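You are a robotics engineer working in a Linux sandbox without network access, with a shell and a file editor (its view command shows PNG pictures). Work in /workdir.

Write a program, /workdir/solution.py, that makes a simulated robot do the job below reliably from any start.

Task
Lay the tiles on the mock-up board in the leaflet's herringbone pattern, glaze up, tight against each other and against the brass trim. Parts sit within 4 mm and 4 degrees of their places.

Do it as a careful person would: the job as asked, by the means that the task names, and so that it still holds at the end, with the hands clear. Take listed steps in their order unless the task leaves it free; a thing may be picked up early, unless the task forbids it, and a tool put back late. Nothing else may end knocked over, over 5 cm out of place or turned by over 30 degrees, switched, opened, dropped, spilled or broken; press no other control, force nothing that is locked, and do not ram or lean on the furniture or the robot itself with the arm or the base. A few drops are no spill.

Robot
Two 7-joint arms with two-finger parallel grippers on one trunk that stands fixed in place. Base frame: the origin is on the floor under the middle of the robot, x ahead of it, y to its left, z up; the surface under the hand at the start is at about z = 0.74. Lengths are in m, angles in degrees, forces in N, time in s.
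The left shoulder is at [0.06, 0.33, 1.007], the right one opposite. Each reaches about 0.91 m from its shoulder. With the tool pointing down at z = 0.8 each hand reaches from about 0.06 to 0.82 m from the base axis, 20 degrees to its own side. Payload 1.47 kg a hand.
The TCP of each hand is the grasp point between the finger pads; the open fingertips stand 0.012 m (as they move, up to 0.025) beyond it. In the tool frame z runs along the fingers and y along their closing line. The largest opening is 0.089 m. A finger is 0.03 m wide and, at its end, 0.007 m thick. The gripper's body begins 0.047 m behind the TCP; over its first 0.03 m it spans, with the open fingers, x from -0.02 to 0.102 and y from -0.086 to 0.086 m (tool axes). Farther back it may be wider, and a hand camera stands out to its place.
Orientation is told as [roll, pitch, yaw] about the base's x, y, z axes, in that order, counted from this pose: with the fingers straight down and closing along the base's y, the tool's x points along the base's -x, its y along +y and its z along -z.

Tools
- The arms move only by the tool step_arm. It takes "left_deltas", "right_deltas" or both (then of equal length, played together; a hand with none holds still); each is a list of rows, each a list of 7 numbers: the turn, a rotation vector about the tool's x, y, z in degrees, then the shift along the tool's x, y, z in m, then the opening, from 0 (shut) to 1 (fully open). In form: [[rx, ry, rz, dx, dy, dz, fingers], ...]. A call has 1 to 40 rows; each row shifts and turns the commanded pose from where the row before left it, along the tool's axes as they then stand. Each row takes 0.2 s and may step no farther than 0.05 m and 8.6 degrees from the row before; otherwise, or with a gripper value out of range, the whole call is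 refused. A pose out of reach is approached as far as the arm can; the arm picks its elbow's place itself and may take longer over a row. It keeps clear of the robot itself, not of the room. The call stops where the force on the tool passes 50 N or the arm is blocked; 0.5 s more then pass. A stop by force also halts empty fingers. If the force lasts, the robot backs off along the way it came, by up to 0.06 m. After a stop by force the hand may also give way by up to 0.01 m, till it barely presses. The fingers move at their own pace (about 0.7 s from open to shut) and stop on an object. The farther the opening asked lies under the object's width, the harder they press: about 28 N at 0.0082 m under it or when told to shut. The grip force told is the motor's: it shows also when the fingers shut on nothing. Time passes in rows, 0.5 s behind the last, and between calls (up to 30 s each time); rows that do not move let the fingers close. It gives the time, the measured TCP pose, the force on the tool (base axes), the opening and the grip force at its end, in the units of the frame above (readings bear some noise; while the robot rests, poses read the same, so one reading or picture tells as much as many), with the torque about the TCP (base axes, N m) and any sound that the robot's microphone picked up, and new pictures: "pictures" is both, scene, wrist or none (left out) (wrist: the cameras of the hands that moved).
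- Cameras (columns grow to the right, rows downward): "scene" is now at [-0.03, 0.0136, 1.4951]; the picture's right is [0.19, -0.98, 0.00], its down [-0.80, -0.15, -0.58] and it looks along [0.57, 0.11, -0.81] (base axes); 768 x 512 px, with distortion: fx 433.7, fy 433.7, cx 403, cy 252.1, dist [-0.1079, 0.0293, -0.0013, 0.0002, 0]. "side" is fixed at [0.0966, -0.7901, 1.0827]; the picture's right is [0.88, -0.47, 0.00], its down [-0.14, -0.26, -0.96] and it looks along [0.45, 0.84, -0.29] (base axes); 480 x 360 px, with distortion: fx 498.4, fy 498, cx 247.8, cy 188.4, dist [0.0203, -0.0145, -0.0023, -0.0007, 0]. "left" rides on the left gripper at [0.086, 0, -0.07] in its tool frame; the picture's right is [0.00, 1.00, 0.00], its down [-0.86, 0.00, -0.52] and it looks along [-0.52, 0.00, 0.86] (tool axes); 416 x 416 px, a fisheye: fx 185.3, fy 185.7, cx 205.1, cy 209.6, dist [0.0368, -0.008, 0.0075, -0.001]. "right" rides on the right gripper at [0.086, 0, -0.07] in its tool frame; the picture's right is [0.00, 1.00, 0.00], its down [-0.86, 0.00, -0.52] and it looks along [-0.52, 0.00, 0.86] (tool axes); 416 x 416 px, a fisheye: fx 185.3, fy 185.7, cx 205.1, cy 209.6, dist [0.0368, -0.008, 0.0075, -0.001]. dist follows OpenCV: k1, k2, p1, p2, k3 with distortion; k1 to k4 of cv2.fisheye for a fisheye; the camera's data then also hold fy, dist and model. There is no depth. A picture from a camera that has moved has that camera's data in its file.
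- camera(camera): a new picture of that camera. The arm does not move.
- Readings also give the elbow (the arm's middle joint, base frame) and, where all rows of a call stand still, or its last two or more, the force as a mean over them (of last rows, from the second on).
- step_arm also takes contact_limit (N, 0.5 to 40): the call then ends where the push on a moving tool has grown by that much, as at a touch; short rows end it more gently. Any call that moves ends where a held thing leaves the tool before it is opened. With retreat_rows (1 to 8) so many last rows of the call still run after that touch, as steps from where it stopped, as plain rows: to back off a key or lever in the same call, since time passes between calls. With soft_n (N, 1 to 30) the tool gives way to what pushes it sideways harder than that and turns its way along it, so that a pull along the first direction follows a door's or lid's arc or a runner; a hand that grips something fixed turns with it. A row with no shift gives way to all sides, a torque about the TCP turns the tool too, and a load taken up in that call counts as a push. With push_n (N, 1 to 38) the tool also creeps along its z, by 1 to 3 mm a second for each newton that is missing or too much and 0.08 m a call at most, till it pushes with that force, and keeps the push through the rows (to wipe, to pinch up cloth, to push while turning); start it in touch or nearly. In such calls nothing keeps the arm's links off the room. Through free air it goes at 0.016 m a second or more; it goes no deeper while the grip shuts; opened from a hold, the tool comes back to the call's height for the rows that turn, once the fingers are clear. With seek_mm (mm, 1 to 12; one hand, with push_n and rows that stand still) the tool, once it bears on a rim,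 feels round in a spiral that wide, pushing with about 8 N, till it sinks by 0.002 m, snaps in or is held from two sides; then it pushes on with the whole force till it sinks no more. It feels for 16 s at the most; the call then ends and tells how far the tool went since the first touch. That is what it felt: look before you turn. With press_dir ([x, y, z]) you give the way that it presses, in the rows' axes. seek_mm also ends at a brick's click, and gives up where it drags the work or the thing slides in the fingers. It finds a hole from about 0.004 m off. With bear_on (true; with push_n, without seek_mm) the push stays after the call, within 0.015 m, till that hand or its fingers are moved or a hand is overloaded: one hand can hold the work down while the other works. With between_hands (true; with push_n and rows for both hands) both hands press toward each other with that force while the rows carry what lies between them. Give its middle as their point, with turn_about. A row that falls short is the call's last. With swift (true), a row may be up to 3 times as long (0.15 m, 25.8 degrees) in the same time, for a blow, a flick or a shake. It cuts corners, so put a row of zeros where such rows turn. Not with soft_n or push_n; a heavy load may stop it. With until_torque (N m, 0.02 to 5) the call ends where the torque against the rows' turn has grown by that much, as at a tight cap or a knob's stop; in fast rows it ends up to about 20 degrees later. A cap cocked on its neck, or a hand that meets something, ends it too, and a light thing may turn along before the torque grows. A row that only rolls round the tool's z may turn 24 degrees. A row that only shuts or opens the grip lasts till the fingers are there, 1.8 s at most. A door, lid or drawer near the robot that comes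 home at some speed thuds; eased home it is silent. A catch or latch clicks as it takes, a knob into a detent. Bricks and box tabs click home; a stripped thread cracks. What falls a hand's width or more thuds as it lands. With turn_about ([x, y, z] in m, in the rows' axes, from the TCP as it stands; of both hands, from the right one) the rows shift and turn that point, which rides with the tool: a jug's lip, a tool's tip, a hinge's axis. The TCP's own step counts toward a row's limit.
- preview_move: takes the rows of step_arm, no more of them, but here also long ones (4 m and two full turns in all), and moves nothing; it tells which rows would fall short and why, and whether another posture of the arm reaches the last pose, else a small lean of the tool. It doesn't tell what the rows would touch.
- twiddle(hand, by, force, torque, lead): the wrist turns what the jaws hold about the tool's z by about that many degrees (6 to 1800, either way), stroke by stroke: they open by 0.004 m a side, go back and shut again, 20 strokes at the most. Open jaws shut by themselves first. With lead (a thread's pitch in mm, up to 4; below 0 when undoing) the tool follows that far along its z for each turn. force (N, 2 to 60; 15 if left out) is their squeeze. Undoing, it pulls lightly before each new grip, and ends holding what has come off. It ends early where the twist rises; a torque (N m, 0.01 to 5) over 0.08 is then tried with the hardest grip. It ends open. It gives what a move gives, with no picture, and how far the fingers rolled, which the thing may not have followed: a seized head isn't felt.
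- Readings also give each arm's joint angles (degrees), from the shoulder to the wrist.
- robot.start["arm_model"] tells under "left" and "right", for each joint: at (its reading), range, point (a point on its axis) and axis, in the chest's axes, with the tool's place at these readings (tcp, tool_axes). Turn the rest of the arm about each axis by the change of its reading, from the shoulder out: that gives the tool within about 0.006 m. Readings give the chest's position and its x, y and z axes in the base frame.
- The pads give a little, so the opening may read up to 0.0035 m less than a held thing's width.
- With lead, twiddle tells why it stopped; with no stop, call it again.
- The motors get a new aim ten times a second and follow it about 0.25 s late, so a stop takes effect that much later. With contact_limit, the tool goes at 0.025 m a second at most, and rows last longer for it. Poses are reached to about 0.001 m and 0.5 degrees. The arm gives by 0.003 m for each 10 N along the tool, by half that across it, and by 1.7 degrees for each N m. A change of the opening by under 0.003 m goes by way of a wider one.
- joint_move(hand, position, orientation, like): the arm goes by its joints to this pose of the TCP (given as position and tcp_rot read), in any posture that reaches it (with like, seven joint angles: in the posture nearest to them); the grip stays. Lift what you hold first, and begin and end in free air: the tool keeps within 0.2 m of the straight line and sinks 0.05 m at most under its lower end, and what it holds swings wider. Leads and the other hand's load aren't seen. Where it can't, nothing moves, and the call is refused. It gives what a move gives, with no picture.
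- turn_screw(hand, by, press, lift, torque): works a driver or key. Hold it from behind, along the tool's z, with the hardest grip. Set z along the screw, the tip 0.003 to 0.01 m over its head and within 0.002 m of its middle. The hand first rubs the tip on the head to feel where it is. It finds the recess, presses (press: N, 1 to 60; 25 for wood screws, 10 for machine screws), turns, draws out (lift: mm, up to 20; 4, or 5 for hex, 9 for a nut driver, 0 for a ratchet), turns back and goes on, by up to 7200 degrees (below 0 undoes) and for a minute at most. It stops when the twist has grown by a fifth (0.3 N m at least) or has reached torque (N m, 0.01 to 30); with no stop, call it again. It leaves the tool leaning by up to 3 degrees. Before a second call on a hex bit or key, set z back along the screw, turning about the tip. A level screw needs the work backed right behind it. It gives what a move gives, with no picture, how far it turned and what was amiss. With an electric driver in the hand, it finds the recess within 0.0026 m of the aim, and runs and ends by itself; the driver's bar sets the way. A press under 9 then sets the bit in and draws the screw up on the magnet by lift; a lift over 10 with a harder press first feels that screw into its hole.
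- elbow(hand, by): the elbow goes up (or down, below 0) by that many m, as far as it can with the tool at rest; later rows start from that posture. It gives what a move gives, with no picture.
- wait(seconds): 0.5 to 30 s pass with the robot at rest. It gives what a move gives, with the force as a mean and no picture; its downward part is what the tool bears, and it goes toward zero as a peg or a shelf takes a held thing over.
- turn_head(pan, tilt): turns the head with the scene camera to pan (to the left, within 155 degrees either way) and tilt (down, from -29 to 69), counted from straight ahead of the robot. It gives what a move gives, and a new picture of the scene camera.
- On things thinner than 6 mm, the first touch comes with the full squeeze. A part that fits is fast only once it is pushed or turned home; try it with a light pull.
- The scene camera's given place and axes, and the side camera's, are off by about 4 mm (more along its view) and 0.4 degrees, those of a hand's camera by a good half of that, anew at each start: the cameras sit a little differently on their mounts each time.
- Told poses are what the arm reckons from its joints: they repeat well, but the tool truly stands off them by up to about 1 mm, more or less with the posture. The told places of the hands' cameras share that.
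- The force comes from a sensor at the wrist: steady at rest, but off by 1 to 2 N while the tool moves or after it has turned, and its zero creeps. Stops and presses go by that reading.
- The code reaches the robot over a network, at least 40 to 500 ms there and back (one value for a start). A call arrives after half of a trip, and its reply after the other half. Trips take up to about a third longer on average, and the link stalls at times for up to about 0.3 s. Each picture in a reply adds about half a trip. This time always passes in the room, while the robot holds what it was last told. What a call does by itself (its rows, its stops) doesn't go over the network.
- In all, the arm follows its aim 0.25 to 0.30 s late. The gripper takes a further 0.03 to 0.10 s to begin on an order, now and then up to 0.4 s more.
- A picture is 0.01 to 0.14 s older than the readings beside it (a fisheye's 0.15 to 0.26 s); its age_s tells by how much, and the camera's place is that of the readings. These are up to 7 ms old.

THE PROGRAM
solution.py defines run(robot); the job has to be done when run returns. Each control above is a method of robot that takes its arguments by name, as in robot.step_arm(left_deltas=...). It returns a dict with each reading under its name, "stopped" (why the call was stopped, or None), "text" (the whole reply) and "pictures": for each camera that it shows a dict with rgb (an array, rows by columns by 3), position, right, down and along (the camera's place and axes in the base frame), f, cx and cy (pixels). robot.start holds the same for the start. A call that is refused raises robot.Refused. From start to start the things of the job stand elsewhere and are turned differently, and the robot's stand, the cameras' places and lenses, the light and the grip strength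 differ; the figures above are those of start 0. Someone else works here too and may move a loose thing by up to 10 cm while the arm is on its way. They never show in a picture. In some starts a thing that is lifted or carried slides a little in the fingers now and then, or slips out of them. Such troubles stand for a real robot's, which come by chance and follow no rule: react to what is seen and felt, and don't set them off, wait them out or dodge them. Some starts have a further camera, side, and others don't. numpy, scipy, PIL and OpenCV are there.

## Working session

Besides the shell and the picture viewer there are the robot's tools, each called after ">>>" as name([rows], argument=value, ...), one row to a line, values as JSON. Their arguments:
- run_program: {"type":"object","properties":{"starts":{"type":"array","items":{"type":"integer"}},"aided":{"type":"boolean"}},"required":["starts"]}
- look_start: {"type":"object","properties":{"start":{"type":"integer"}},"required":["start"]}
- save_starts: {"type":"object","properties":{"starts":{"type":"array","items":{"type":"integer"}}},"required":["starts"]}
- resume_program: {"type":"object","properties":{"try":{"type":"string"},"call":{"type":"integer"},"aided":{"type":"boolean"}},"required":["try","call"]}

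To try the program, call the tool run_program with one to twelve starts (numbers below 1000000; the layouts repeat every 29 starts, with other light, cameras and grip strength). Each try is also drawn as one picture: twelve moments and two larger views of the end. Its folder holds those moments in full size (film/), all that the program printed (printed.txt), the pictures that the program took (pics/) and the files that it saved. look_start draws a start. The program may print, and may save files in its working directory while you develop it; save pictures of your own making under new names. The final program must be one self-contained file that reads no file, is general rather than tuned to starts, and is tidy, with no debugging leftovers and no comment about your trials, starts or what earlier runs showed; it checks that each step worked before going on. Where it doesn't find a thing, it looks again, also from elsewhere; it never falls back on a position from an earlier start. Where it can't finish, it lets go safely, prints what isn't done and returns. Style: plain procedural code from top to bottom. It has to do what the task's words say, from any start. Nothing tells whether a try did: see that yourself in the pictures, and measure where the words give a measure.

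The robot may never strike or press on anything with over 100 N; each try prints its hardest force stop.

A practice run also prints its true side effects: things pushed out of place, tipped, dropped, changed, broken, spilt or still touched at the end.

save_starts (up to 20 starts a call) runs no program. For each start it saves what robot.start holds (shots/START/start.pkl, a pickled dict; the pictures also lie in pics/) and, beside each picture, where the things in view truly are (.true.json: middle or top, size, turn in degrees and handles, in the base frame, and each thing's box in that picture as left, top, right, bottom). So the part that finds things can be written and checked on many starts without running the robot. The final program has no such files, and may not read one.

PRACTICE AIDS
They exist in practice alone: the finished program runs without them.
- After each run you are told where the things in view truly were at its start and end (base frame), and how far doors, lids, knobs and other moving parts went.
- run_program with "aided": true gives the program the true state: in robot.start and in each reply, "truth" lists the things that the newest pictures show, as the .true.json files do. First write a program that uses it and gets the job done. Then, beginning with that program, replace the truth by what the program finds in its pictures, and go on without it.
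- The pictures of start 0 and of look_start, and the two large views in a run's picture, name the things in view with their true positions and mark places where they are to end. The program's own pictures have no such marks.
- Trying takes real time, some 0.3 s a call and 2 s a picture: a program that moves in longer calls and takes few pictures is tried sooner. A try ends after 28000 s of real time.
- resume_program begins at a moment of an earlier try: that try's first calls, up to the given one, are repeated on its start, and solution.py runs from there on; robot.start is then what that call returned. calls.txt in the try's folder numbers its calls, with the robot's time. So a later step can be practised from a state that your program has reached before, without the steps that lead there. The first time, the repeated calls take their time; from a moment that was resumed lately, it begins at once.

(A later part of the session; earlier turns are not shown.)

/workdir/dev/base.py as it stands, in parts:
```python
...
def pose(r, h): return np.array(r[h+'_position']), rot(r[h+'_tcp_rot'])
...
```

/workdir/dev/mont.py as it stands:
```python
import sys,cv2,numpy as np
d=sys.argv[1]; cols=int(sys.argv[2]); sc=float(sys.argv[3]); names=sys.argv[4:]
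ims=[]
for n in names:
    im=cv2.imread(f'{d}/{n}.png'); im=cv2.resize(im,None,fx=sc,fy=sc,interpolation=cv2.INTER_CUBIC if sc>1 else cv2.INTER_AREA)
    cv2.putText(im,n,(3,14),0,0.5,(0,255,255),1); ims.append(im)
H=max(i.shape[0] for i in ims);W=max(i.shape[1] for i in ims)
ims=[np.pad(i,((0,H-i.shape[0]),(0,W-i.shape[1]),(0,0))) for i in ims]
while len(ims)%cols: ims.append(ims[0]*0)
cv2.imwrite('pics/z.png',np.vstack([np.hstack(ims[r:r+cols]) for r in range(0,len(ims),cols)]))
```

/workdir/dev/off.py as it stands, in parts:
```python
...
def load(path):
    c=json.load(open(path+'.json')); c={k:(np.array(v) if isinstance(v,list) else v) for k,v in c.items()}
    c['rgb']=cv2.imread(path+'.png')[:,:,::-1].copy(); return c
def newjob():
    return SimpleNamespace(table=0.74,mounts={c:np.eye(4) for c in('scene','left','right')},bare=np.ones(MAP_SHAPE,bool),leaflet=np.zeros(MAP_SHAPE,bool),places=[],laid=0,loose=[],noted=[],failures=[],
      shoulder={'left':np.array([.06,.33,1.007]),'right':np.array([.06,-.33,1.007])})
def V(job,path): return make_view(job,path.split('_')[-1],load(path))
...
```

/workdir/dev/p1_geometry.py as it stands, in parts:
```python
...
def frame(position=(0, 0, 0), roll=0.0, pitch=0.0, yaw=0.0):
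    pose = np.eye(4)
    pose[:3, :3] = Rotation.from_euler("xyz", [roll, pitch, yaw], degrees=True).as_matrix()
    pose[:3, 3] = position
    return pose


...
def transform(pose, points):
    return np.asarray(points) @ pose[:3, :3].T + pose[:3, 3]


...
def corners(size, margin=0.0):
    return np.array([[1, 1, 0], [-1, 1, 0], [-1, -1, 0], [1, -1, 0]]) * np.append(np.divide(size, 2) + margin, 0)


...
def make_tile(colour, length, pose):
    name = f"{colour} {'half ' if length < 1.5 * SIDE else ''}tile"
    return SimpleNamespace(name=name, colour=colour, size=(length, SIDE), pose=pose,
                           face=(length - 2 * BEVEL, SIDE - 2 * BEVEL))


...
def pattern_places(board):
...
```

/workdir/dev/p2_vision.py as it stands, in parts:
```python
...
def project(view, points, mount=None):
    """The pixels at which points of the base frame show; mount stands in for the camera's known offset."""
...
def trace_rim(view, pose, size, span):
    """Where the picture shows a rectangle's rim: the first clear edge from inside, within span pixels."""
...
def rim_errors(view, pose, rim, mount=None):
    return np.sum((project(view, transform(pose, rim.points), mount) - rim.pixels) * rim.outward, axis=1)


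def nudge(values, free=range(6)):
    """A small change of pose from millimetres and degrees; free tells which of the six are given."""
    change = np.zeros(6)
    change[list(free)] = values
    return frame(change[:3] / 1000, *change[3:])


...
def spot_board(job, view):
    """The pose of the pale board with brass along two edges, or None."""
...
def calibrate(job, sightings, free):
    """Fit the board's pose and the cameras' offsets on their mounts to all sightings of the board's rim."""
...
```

View /workdir/pics/z.png

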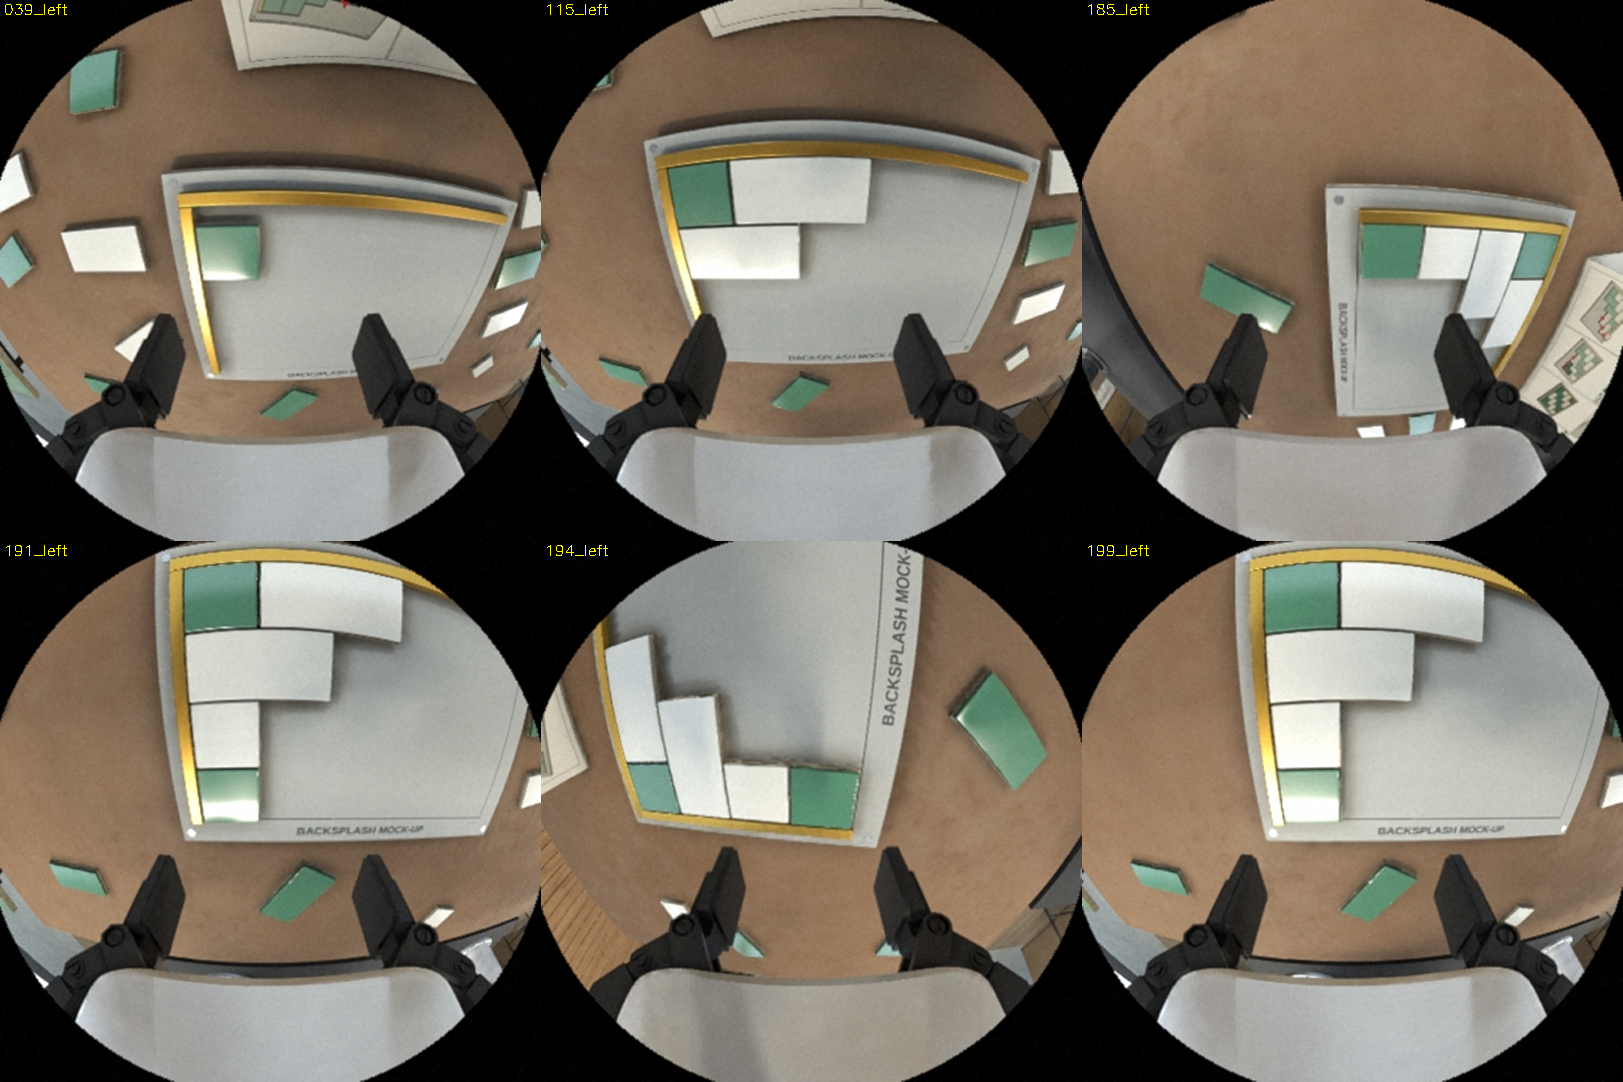

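```bash
cd /workdir; python3 -c "
import json
T=json.load(open('shots/0/pics/000_scene.true.json'))
print(type(T))
for t in (T if isinstance(T,list) else T.values()): print(t)
" | cut -c1-260 | head -24; ls start0 start0/pics; tail -5 runs/007_start0/calls.txt
```

```text
<class 'dict'>
0.0
[{'name': 'green half tile', 'centre': [0.707, -0.225, 0.745], 'size': [0.05, 0.05, 0.01], 'yaw': 16.0, 'tilt': 0, 'foot_top_z': [0.74, 0.75], 'box': [548, 193, 575, 212]}, {'name': 'white backsplash tile', 'centre': [0.668, 0.411, 0.745], 'size': [0.1, 0.05, 
start0:
pics

start0/pics:
000_left.json
000_left.png
000_right.json
000_right.png
000_scene.json
000_scene.png
000_side.json
000_side.png
254 631.4 s step_arm
255 632.2 s step_arm
256 633.2 s step_arm
257 637.0 s step_arm
258 638.9 s joint_move
```

View /workdir/runs/007_start0/film.png

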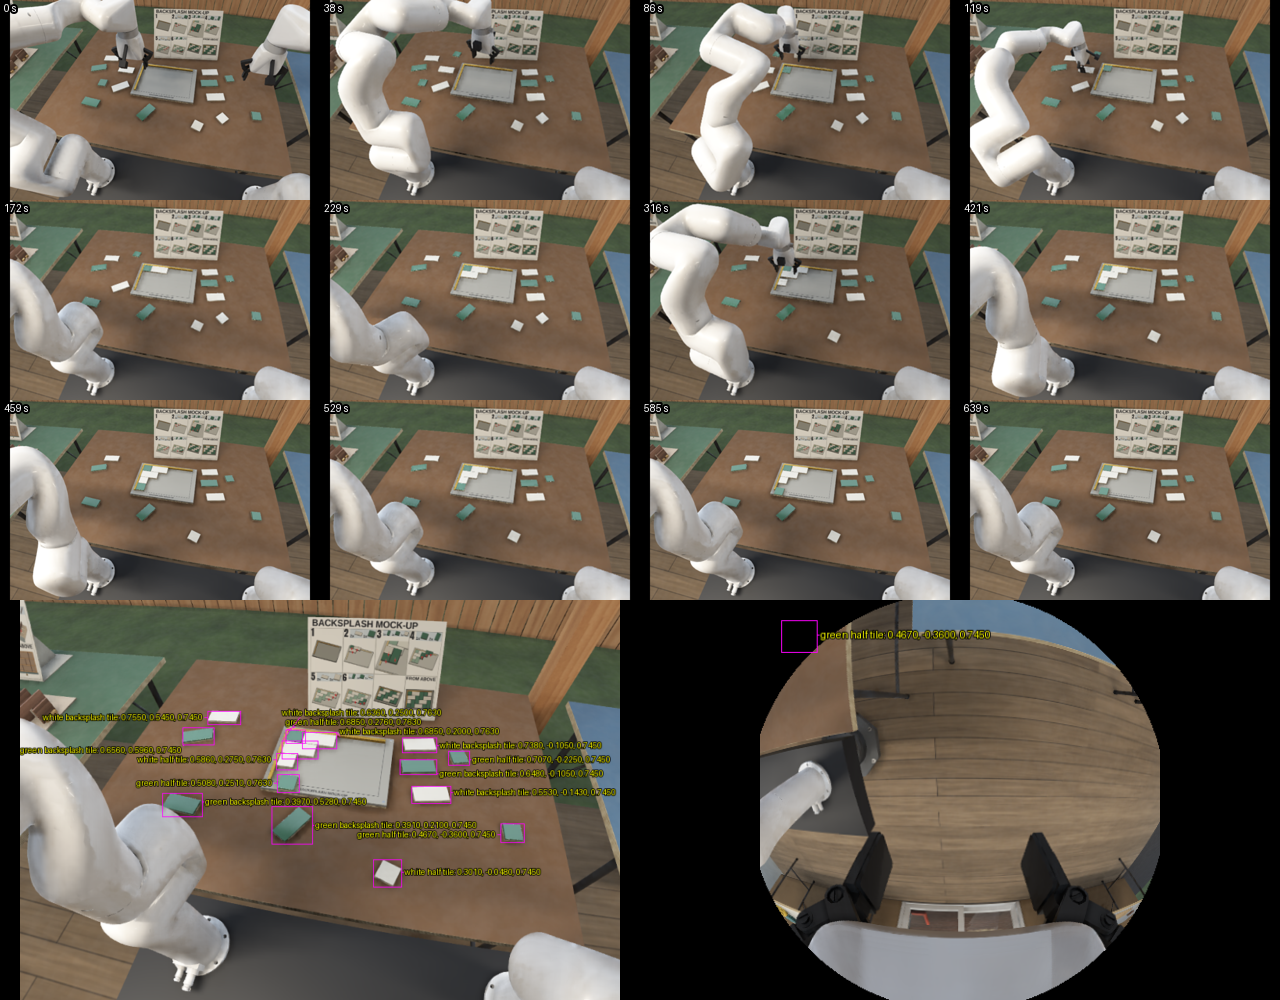

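```bash
cd /workdir; cat > dev/t8.py <<'E'
exec(open('/workdir/dev/off.py').read())
job=newjob(); job.board=frame([.61,.1504,.7577],yaw=.09); job.table=.7397; job.places=pattern_places(job.board)
job.mounts['left']=frame([-.0011,.0002,-.0004])
D='runs/007_start0/pics/'
cases=[('039_left',0,'green',.05,(.67,.275,.768),0),('115_left',2,'white',.1,(.636,.251,.768),90),('162_left',4,'green',.05,(.8223,.387,.75),83),('175_left',4,'green',.05,(.5365,.262,.768),0),('185_left',4,'green',.05,(.5365,.2755,.768),0),
('191_left',4,'green',.05,(.5365,.2755,.768),0),('194_left',4,'green',.05,(.5365,.2755,.768),0),('199_left',4,'green',.05,(.5365,.2755,.768),0),('200_left',4,'green',.05,(.5365,.2755,.768),0),('215_left',4,'green',.05,(.5365,.2755,.768),0),('057_left',1,'white',.1,(.668,.411,.75),90),('066_left',1,'white',.1,(.671,.184,.768),90)]
ims=[]
for n,laid,c,L,p,yaw in cases:
    job.laid=laid; v=V(job,D+n); t=make_tile(c,L,frame(p,yaw=yaw))
    u=project(v,t.pose[:3,3]).astype(int); r=60 if L<.07 else 75
    im=np.pad(v.lens['rgb'][:,:,::-1],((99,99),(99,99),(0,0)))[u[1]+99-r:u[1]+99+r,u[0]+99-r:u[0]+99+r]
    sc=380/(2*r); im=cv2.resize(im,(380,380),interpolation=cv2.INTER_CUBIC)
    for dz,col in((0,(0,0,255)),(-.01,(255,0,0))):
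        for q in project(v,transform(t.pose,corners((L-.0004,.0496))+[0,0,dz])):
            cv2.circle(im,tuple(np.int32((q-u+r+.5)*sc).tolist()),2,col,-1)
    cv2.putText(im,n,(3,14),0,.5,(0,255,255)); ims.append(im)
cv2.imwrite('pics/z.png',np.vstack([np.hstack(ims[i:i+4]) for i in (0,4,8)]))
E
python3 dev/t8.py
```

```text
(no output)
```

View /workdir/pics/z.png

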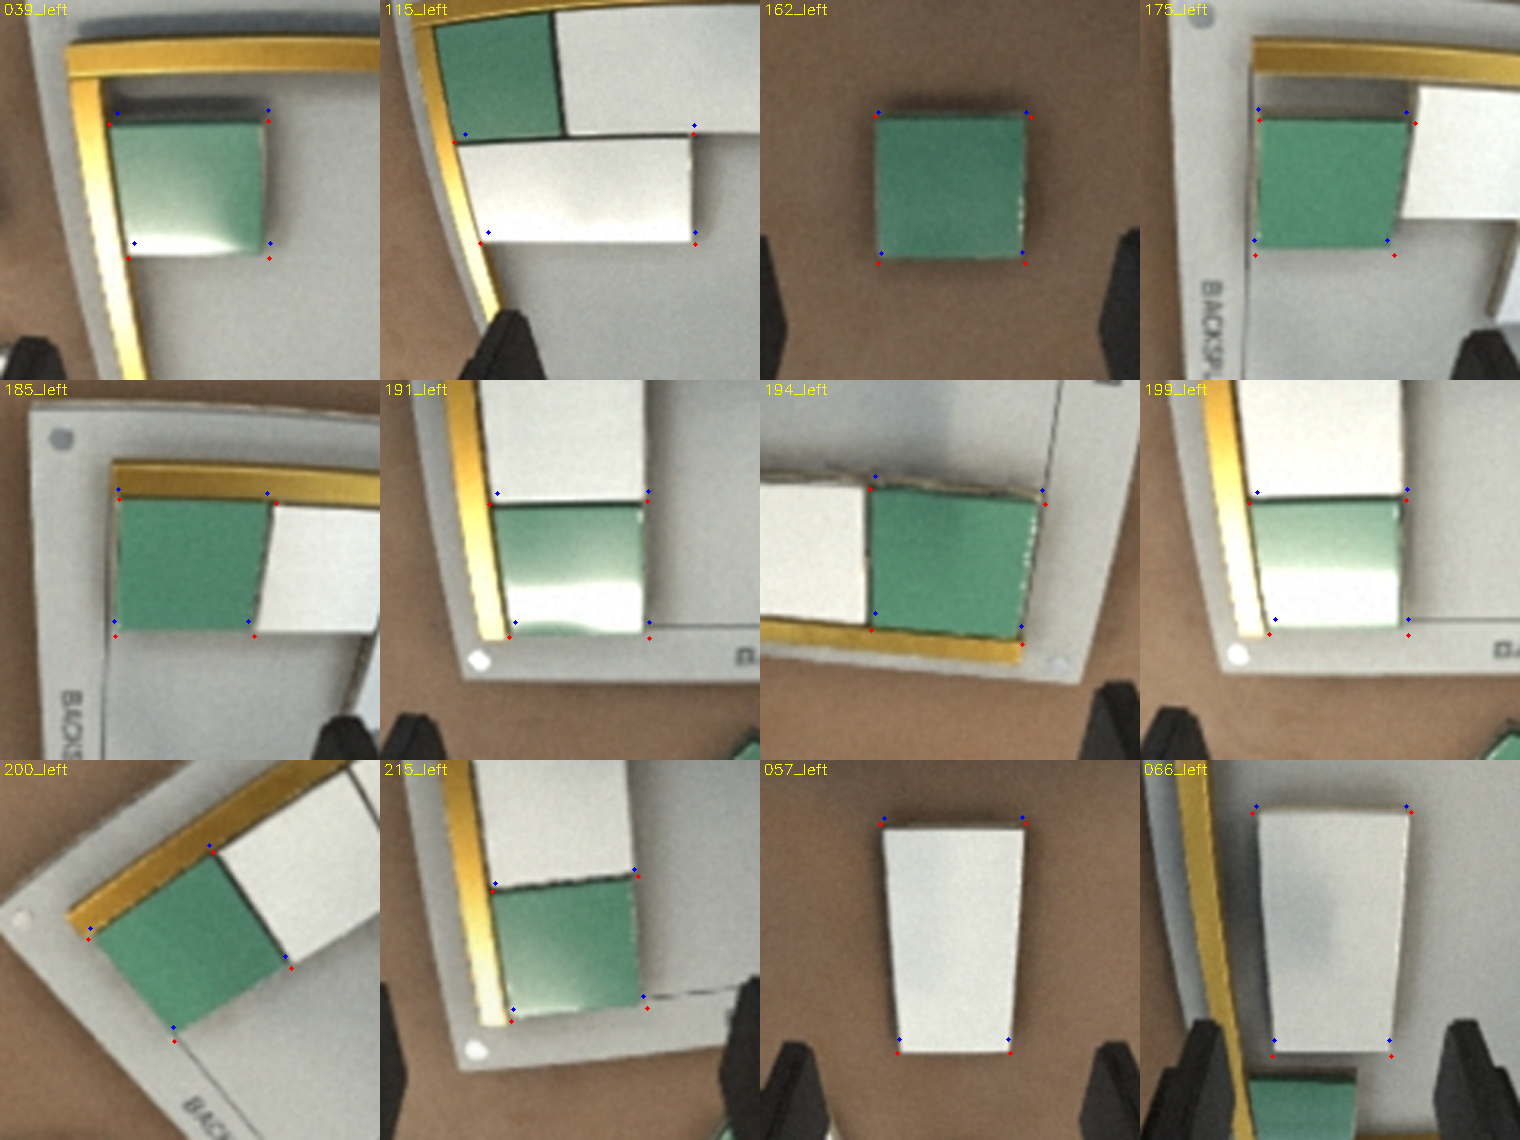

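```bash
cd /workdir; cat > dev/t9.py <<'E'
exec(open('/workdir/dev/off.py').read())
import re
job=newjob(); job.board=frame([.61,.1504,.7577],yaw=.09); job.table=.7397; job.places=pattern_places(job.board)
D='runs/007_start0/pics/'
S=[]
for n in '004_scene 005_right 007_right 008_right 012_left 013_left 015_left'.split():
    v=V(job,D+n); S.append((v,spot_board(job,v)))
calibrate(job,S,(0,1,5)); print(job.board[:3,3]); pickle.dump((job.board,job.mounts),open('dev/cal7.pkl','wb'))
cases=[('023_left','green',.05,(.541,.518,.75),1),('032_left','green',.05,(.670,.259,.768),0),('041_left','green',.05,(.67,.275,.768),0),('053_left','green',.05,(.685,.275,.768),0),
('057_left','white',.1,(.668,.411,.75),90),('066_left','white',.1,(.671,.184,.768),90),('072_left','white',.1,(.671,.2,.768),90),('084_left','white',.1,(.685,.2,.768),90),('089_left','white',.1,(.53,.401,.75),126),('097_left','white',.1,(.62,.234,.768),90),('115_left','white',.1,(.636,.251,.768),90),
('133_left','white',.05,(.361,-.058,.75),70),('140_left','white',.05,(.425,-.181,.75),45),('148_left','white',.05,(.57,.259,.768),0),('153_left','white',.05,(.57,.275,.768),0),('159_left','white',.05,(.586,.275,.768),0),
('162_left','green',.05,(.8223,.387,.75),83),('170_left','green',.05,(.52,.262,.768),0),('175_left','green',.05,(.5365,.262,.768),0),('185_left','green',.05,(.5365,.2755,.768),0),
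('191_left','green',.05,(.5365,.2755,.768),0),('194_left','green',.05,(.5365,.2755,.768),0),('199_left','green',.05,(.5365,.2755,.768),0),('200_left','green',.05,(.5365,.2755,.768),0),('215_left','green',.05,(.5365,.2755,.768),0)]
for n,c,L,p,yaw in cases:
    v=V(job,D+n); t=make_tile(c,L,frame(p,yaw=yaw)); pose=t.pose; size=np.array(t.face)
    for span in (6,4,3):
        rim=trace_rim(v,pose,size,span)
        def err(x):
            r=SimpleNamespace(**vars(rim)); r.points=rim.points*[1+x[3]/1e3/size[0],1+x[4]/1e3/size[1],1]
            return rim_errors(v,pose@nudge(x[:3],(0,1,5)),r)
        f=least_squares(err,np.zeros(5),loss='cauchy'); pose=pose@nudge(f.x[:3],(0,1,5)); size=size+f.x[3:]/1e3
    print(n,t.name,np.round(size*1e3,1),'off',np.round((pose[:3,3]-p)*1e3,1),'rms',np.round(np.sqrt(np.mean(f.fun**2)),2),'med',np.round(np.median(abs(f.fun)),2),len(f.fun),rim.count)
E
python3 dev/t9.py
```

```text
[0.6098 0.1503 0.7577]
023_left green half tile [47.7 47.3] off [-1.   1.4  0. ] rms 0.55 med 0.05 44 44
032_left green half tile [46.7 47.2] off [0.6 0.9 0. ] rms 0.85 med 0.15 44 44
041_left green half tile [47.4 47.3] off [0.1 0.4 0. ] rms 0.15 med 0.11 44 44
053_left green half tile [47.4 46.7] off [-0.6  0.3  0. ] rms 0.62 med 0.28 44 44
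057_left white tile [96.8 47.9] off [-0.9  1.4  0. ] rms 0.14 med 0.08 56 56
066_left white tile [97.1 47.4] off [-0.8 -0.6  0. ] rms 0.22 med 0.07 56 56
072_left white tile [96.9 46.9] off [-0.7 -0.6  0. ] rms 0.17 med 0.09 56 56
084_left white tile [97.  46.7] off [-0.8 -0.6  0. ] rms 0.18 med 0.13 56 56
089_left white tile [96.7 47.8] off [-0.5  1.   0. ] rms 0.13 med 0.06 56 56
097_left white tile [98.5 47.8] off [0.2 0.9 0. ] rms 0.15 med 0.07 56 56
115_left white tile [96.8 46.5] off [-1.  -0.7  0. ] rms 0.14 med 0.07 56 56
133_left white half tile [47.4 48.1] off [-0.5  1.5  0. ] rms 0.17 med 0.1 44 44
140_left white half tile [48.2 48. ] off [-0.7  0.6  0. ] rms 0.16 med 0.08 44 44
148_left white half tile [47.8 47.8] off [0.3 0.9 0. ] rms 0.13 med 0.04 44 44
153_left white half tile [47.8 47.3] off [-0.   0.8  0. ] rms 0.16 med 0.1 44 44
159_left white half tile [47.  47.2] off [-0.3  0.7  0. ] rms 0.19 med 0.12 44 44
162_left green half tile [48.5 46.3] off [0.  0.6 0. ] rms 0.49 med 0.12 44 44
170_left green half tile [46.6 46.8] off [-0.3  0.3  0. ] rms 0.75 med 0.21 44 44
175_left green half tile [49.3 47.1] off [1.1 0.4 0. ] rms 0.42 med 0.08 44 44
185_left green half tile [49.3 47.1] off [0.8 0.4 0. ] rms 0.35 med 0.07 43 44
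191_left green half tile [45.2 46.3] off [ 2.1 -0.   0. ] rms 0.96 med 0.21 44 44
194_left green half tile [47.7 46.7] off [ 2.1 -0.3  0. ] rms 0.49 med 0.2 44 44
199_left green half tile [45.2 46.3] off [0.6 0.7 0. ] rms 0.22 med 0.12 44 44
200_left green half tile [50. 47.] off [ 1.1 -0.2  0. ] rms 0.24 med 0.06 44 44
215_left green half tile [49.2 48.6] off [0.8 2.2 0. ] rms 0.81 med 0.37 44 44
```

```bash
cd /workdir; cat dev/t7.py dev/t5.py; python3 -c "
import json
for s in (0,1,2,3):
  T=json.load(open(f'shots/{s}/pics/000_scene.true.json'))
  print(T.keys())
  for t in list(T.values())[1]:
    if 'tile' not in t['name']: print(t)
"
```

```text
exec(open('dev/off.py').read())
L=pickle.load(open('dev/layouts.pkl','rb'))
def sim(s,dx=0,dy=0,verbose=True):
    job=newjob(); b,T=L[s]; job.board=frame([round((b[0]-.01)/.05)*.05+.01+dx,round(b[1]/.05)*.05+dy,.758]); job.places=pattern_places(job.board)
    P=map_points(.74)-job.board[:3,3]; job.bare=(P[...,0]>-.4)&(P[...,0]<.45)&(abs(P[...,1]+.03)<.6); job.leaflet=(P[...,0]>.235)&(P[...,1]<.13)&(P[...,1]>-.2)
    job.loose=[moved(t,shifted(t.pose,[dx,dy,0])) for t in map(truetile,T)]; job.setbacks=[]; out=[]; tm=0
    for it in range(40):
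        if job.laid==15: break
        job.working=None; job.aim={h:parking_pose(job,h) for h in HANDS}; place=job.places[job.laid]
        t=time.time(); c=choose(job,place); tm=max(tm,time.time()-t)
        if c is None: out.append('STUCK'); break
        tile,goal,plan=c; job.working=plan.hand
        tile=replace_tile(job,tile,moved(tile,plan.spot)); tag=plan.hand[0]+(f'{tilt(plan.pose):.0f}' if tilt(plan.pose)>1 else '')
        if lies_before(job,tile,goal):
            job.aim[plan.hand]=plan.spot@plan.hold; gap=misfit(job,tile,place)[0]; tag+='+'*round(gap[:2].sum()/.015-2)
            for axis in np.argsort(-gap[:2]):
                p=plan_push(job,tile,place,axis)
                if p is None: tag+='NOPUSH'; continue
                if p.hand!=job.working or tilt(p.pose)>1: tag+=f'/{p.hand[0]}{"xy"[axis]}{tilt(p.pose):.0f}'
                job.working=p.hand; job.aim[p.hand]=p.pose; gap[axis]=0
                tile = replace_tile(job, tile, moved(tile, shifted(place.pose, -job.board[:3, :2] @ gap[:2])))
            replace_tile(job,tile,None); job.laid+=1; out.append(tag)
        else: out.append(('(drag ' if plan.action is drag else '(via ' if goal else '(ASIDE ')+tag+')')
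    if verbose or job.laid<15 or 'NOPUSH' in ''.join(out): print(s,job.board[:2,3],' '.join(out),f'{tm:.1f}s')
if __name__=='__main__':
    for s in range(29): sim(s)
exec(open('dev/off.py').read())
L=pickle.load(open('dev/layouts.pkl','rb'))
job=newjob(); d='runs/005_start0/pics/'
t=time.time(); v=V(job,d+'004_scene'); job.board=spot_board(job,v); print(job.board[:3,3],heading(job.board),time.time()-t)
chart_table(job,v)
S=[(v,job.board)]
for n in('055','058','056','061'):
    w=V(job,d+n+'_left'); b=spot_board(job,w); print(b[:3,3],heading(b),w.table_tone,fit_rectangle(w,b,BOARD_SIZE,(2,))[1]); S.append((w,b))
for sub in (S,S[:3],S[:1]+S[3:]):
    t=time.time();calibrate(job,sub,(0,1,5)); print(job.board[:3,3],heading(job.board),time.time()-t)
    for c,m in job.mounts.items(): print('  ',c,m[:3,3]*1e3,Rotation.from_matrix(m[:3,:3]).as_rotvec(degrees=True))
v=V(job,d+'004_scene')
t=time.time();T=spot_tiles(job,v,job.board[:3,3],1.3);print(len(T),time.time()-t)
TT=[truetile(x) for x in L[0][1]]
for a in T:
    b=min(TT,key=lambda b:apart(a.pose,b.pose)); print(a.name,a.name==b.name,*misfit(job,a,b))
im=draw(v,T,1.5)
P=map_points(.74)[job.leaflet][::7]; 
for u in project(v,P): cv2.circle(im,tuple(np.int32(u*1.5)),0,(255,0,255))
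cv2.imwrite('pics/z.png',im)
for n in('065','067','068','070'):
    w=V(job,d+n+'_left'); t=time.time(); print(n,desc(measure_tile(job,w,make_tile('white',.1,frame([.535,.405,.75])),0.04 if n<'068' else 0.1)),time.time()-t)
job=newjob(); d='runs/006_start4/pics/'; job.board=frame([.6,.1,.758]); chart_table(job,V(job,d+'006_scene'))
for n,c,l,p in(('007','white',.1,(.888,.513)),('012','white',.1,(.795,.492)),('013','green',.05,(.817,.359)),('024','green',.05,(.661,.201)),('031','green',.05,(.661,.225)),('029','green',.05,(.661,.225)),('037','green',.05,(.676,.225)),('039','green',.05,(.676,.225))):
    w=V(job,d+n+'_left'); t=time.time(); print(n,p,desc(measure_tile(job,w,make_tile(c,l,frame([*p,.75])),0.04)),time.time()-t)
dict_keys(['time_s', 'things'])
dict_keys(['time_s', 'things'])
dict_keys(['time_s', 'things'])
dict_keys(['time_s', 'things'])
```

```bash
cd /workdir; python3 dev/mont.py runs/007_start0/pics 1 1.6 161_scene
```

```text
(no output)
```

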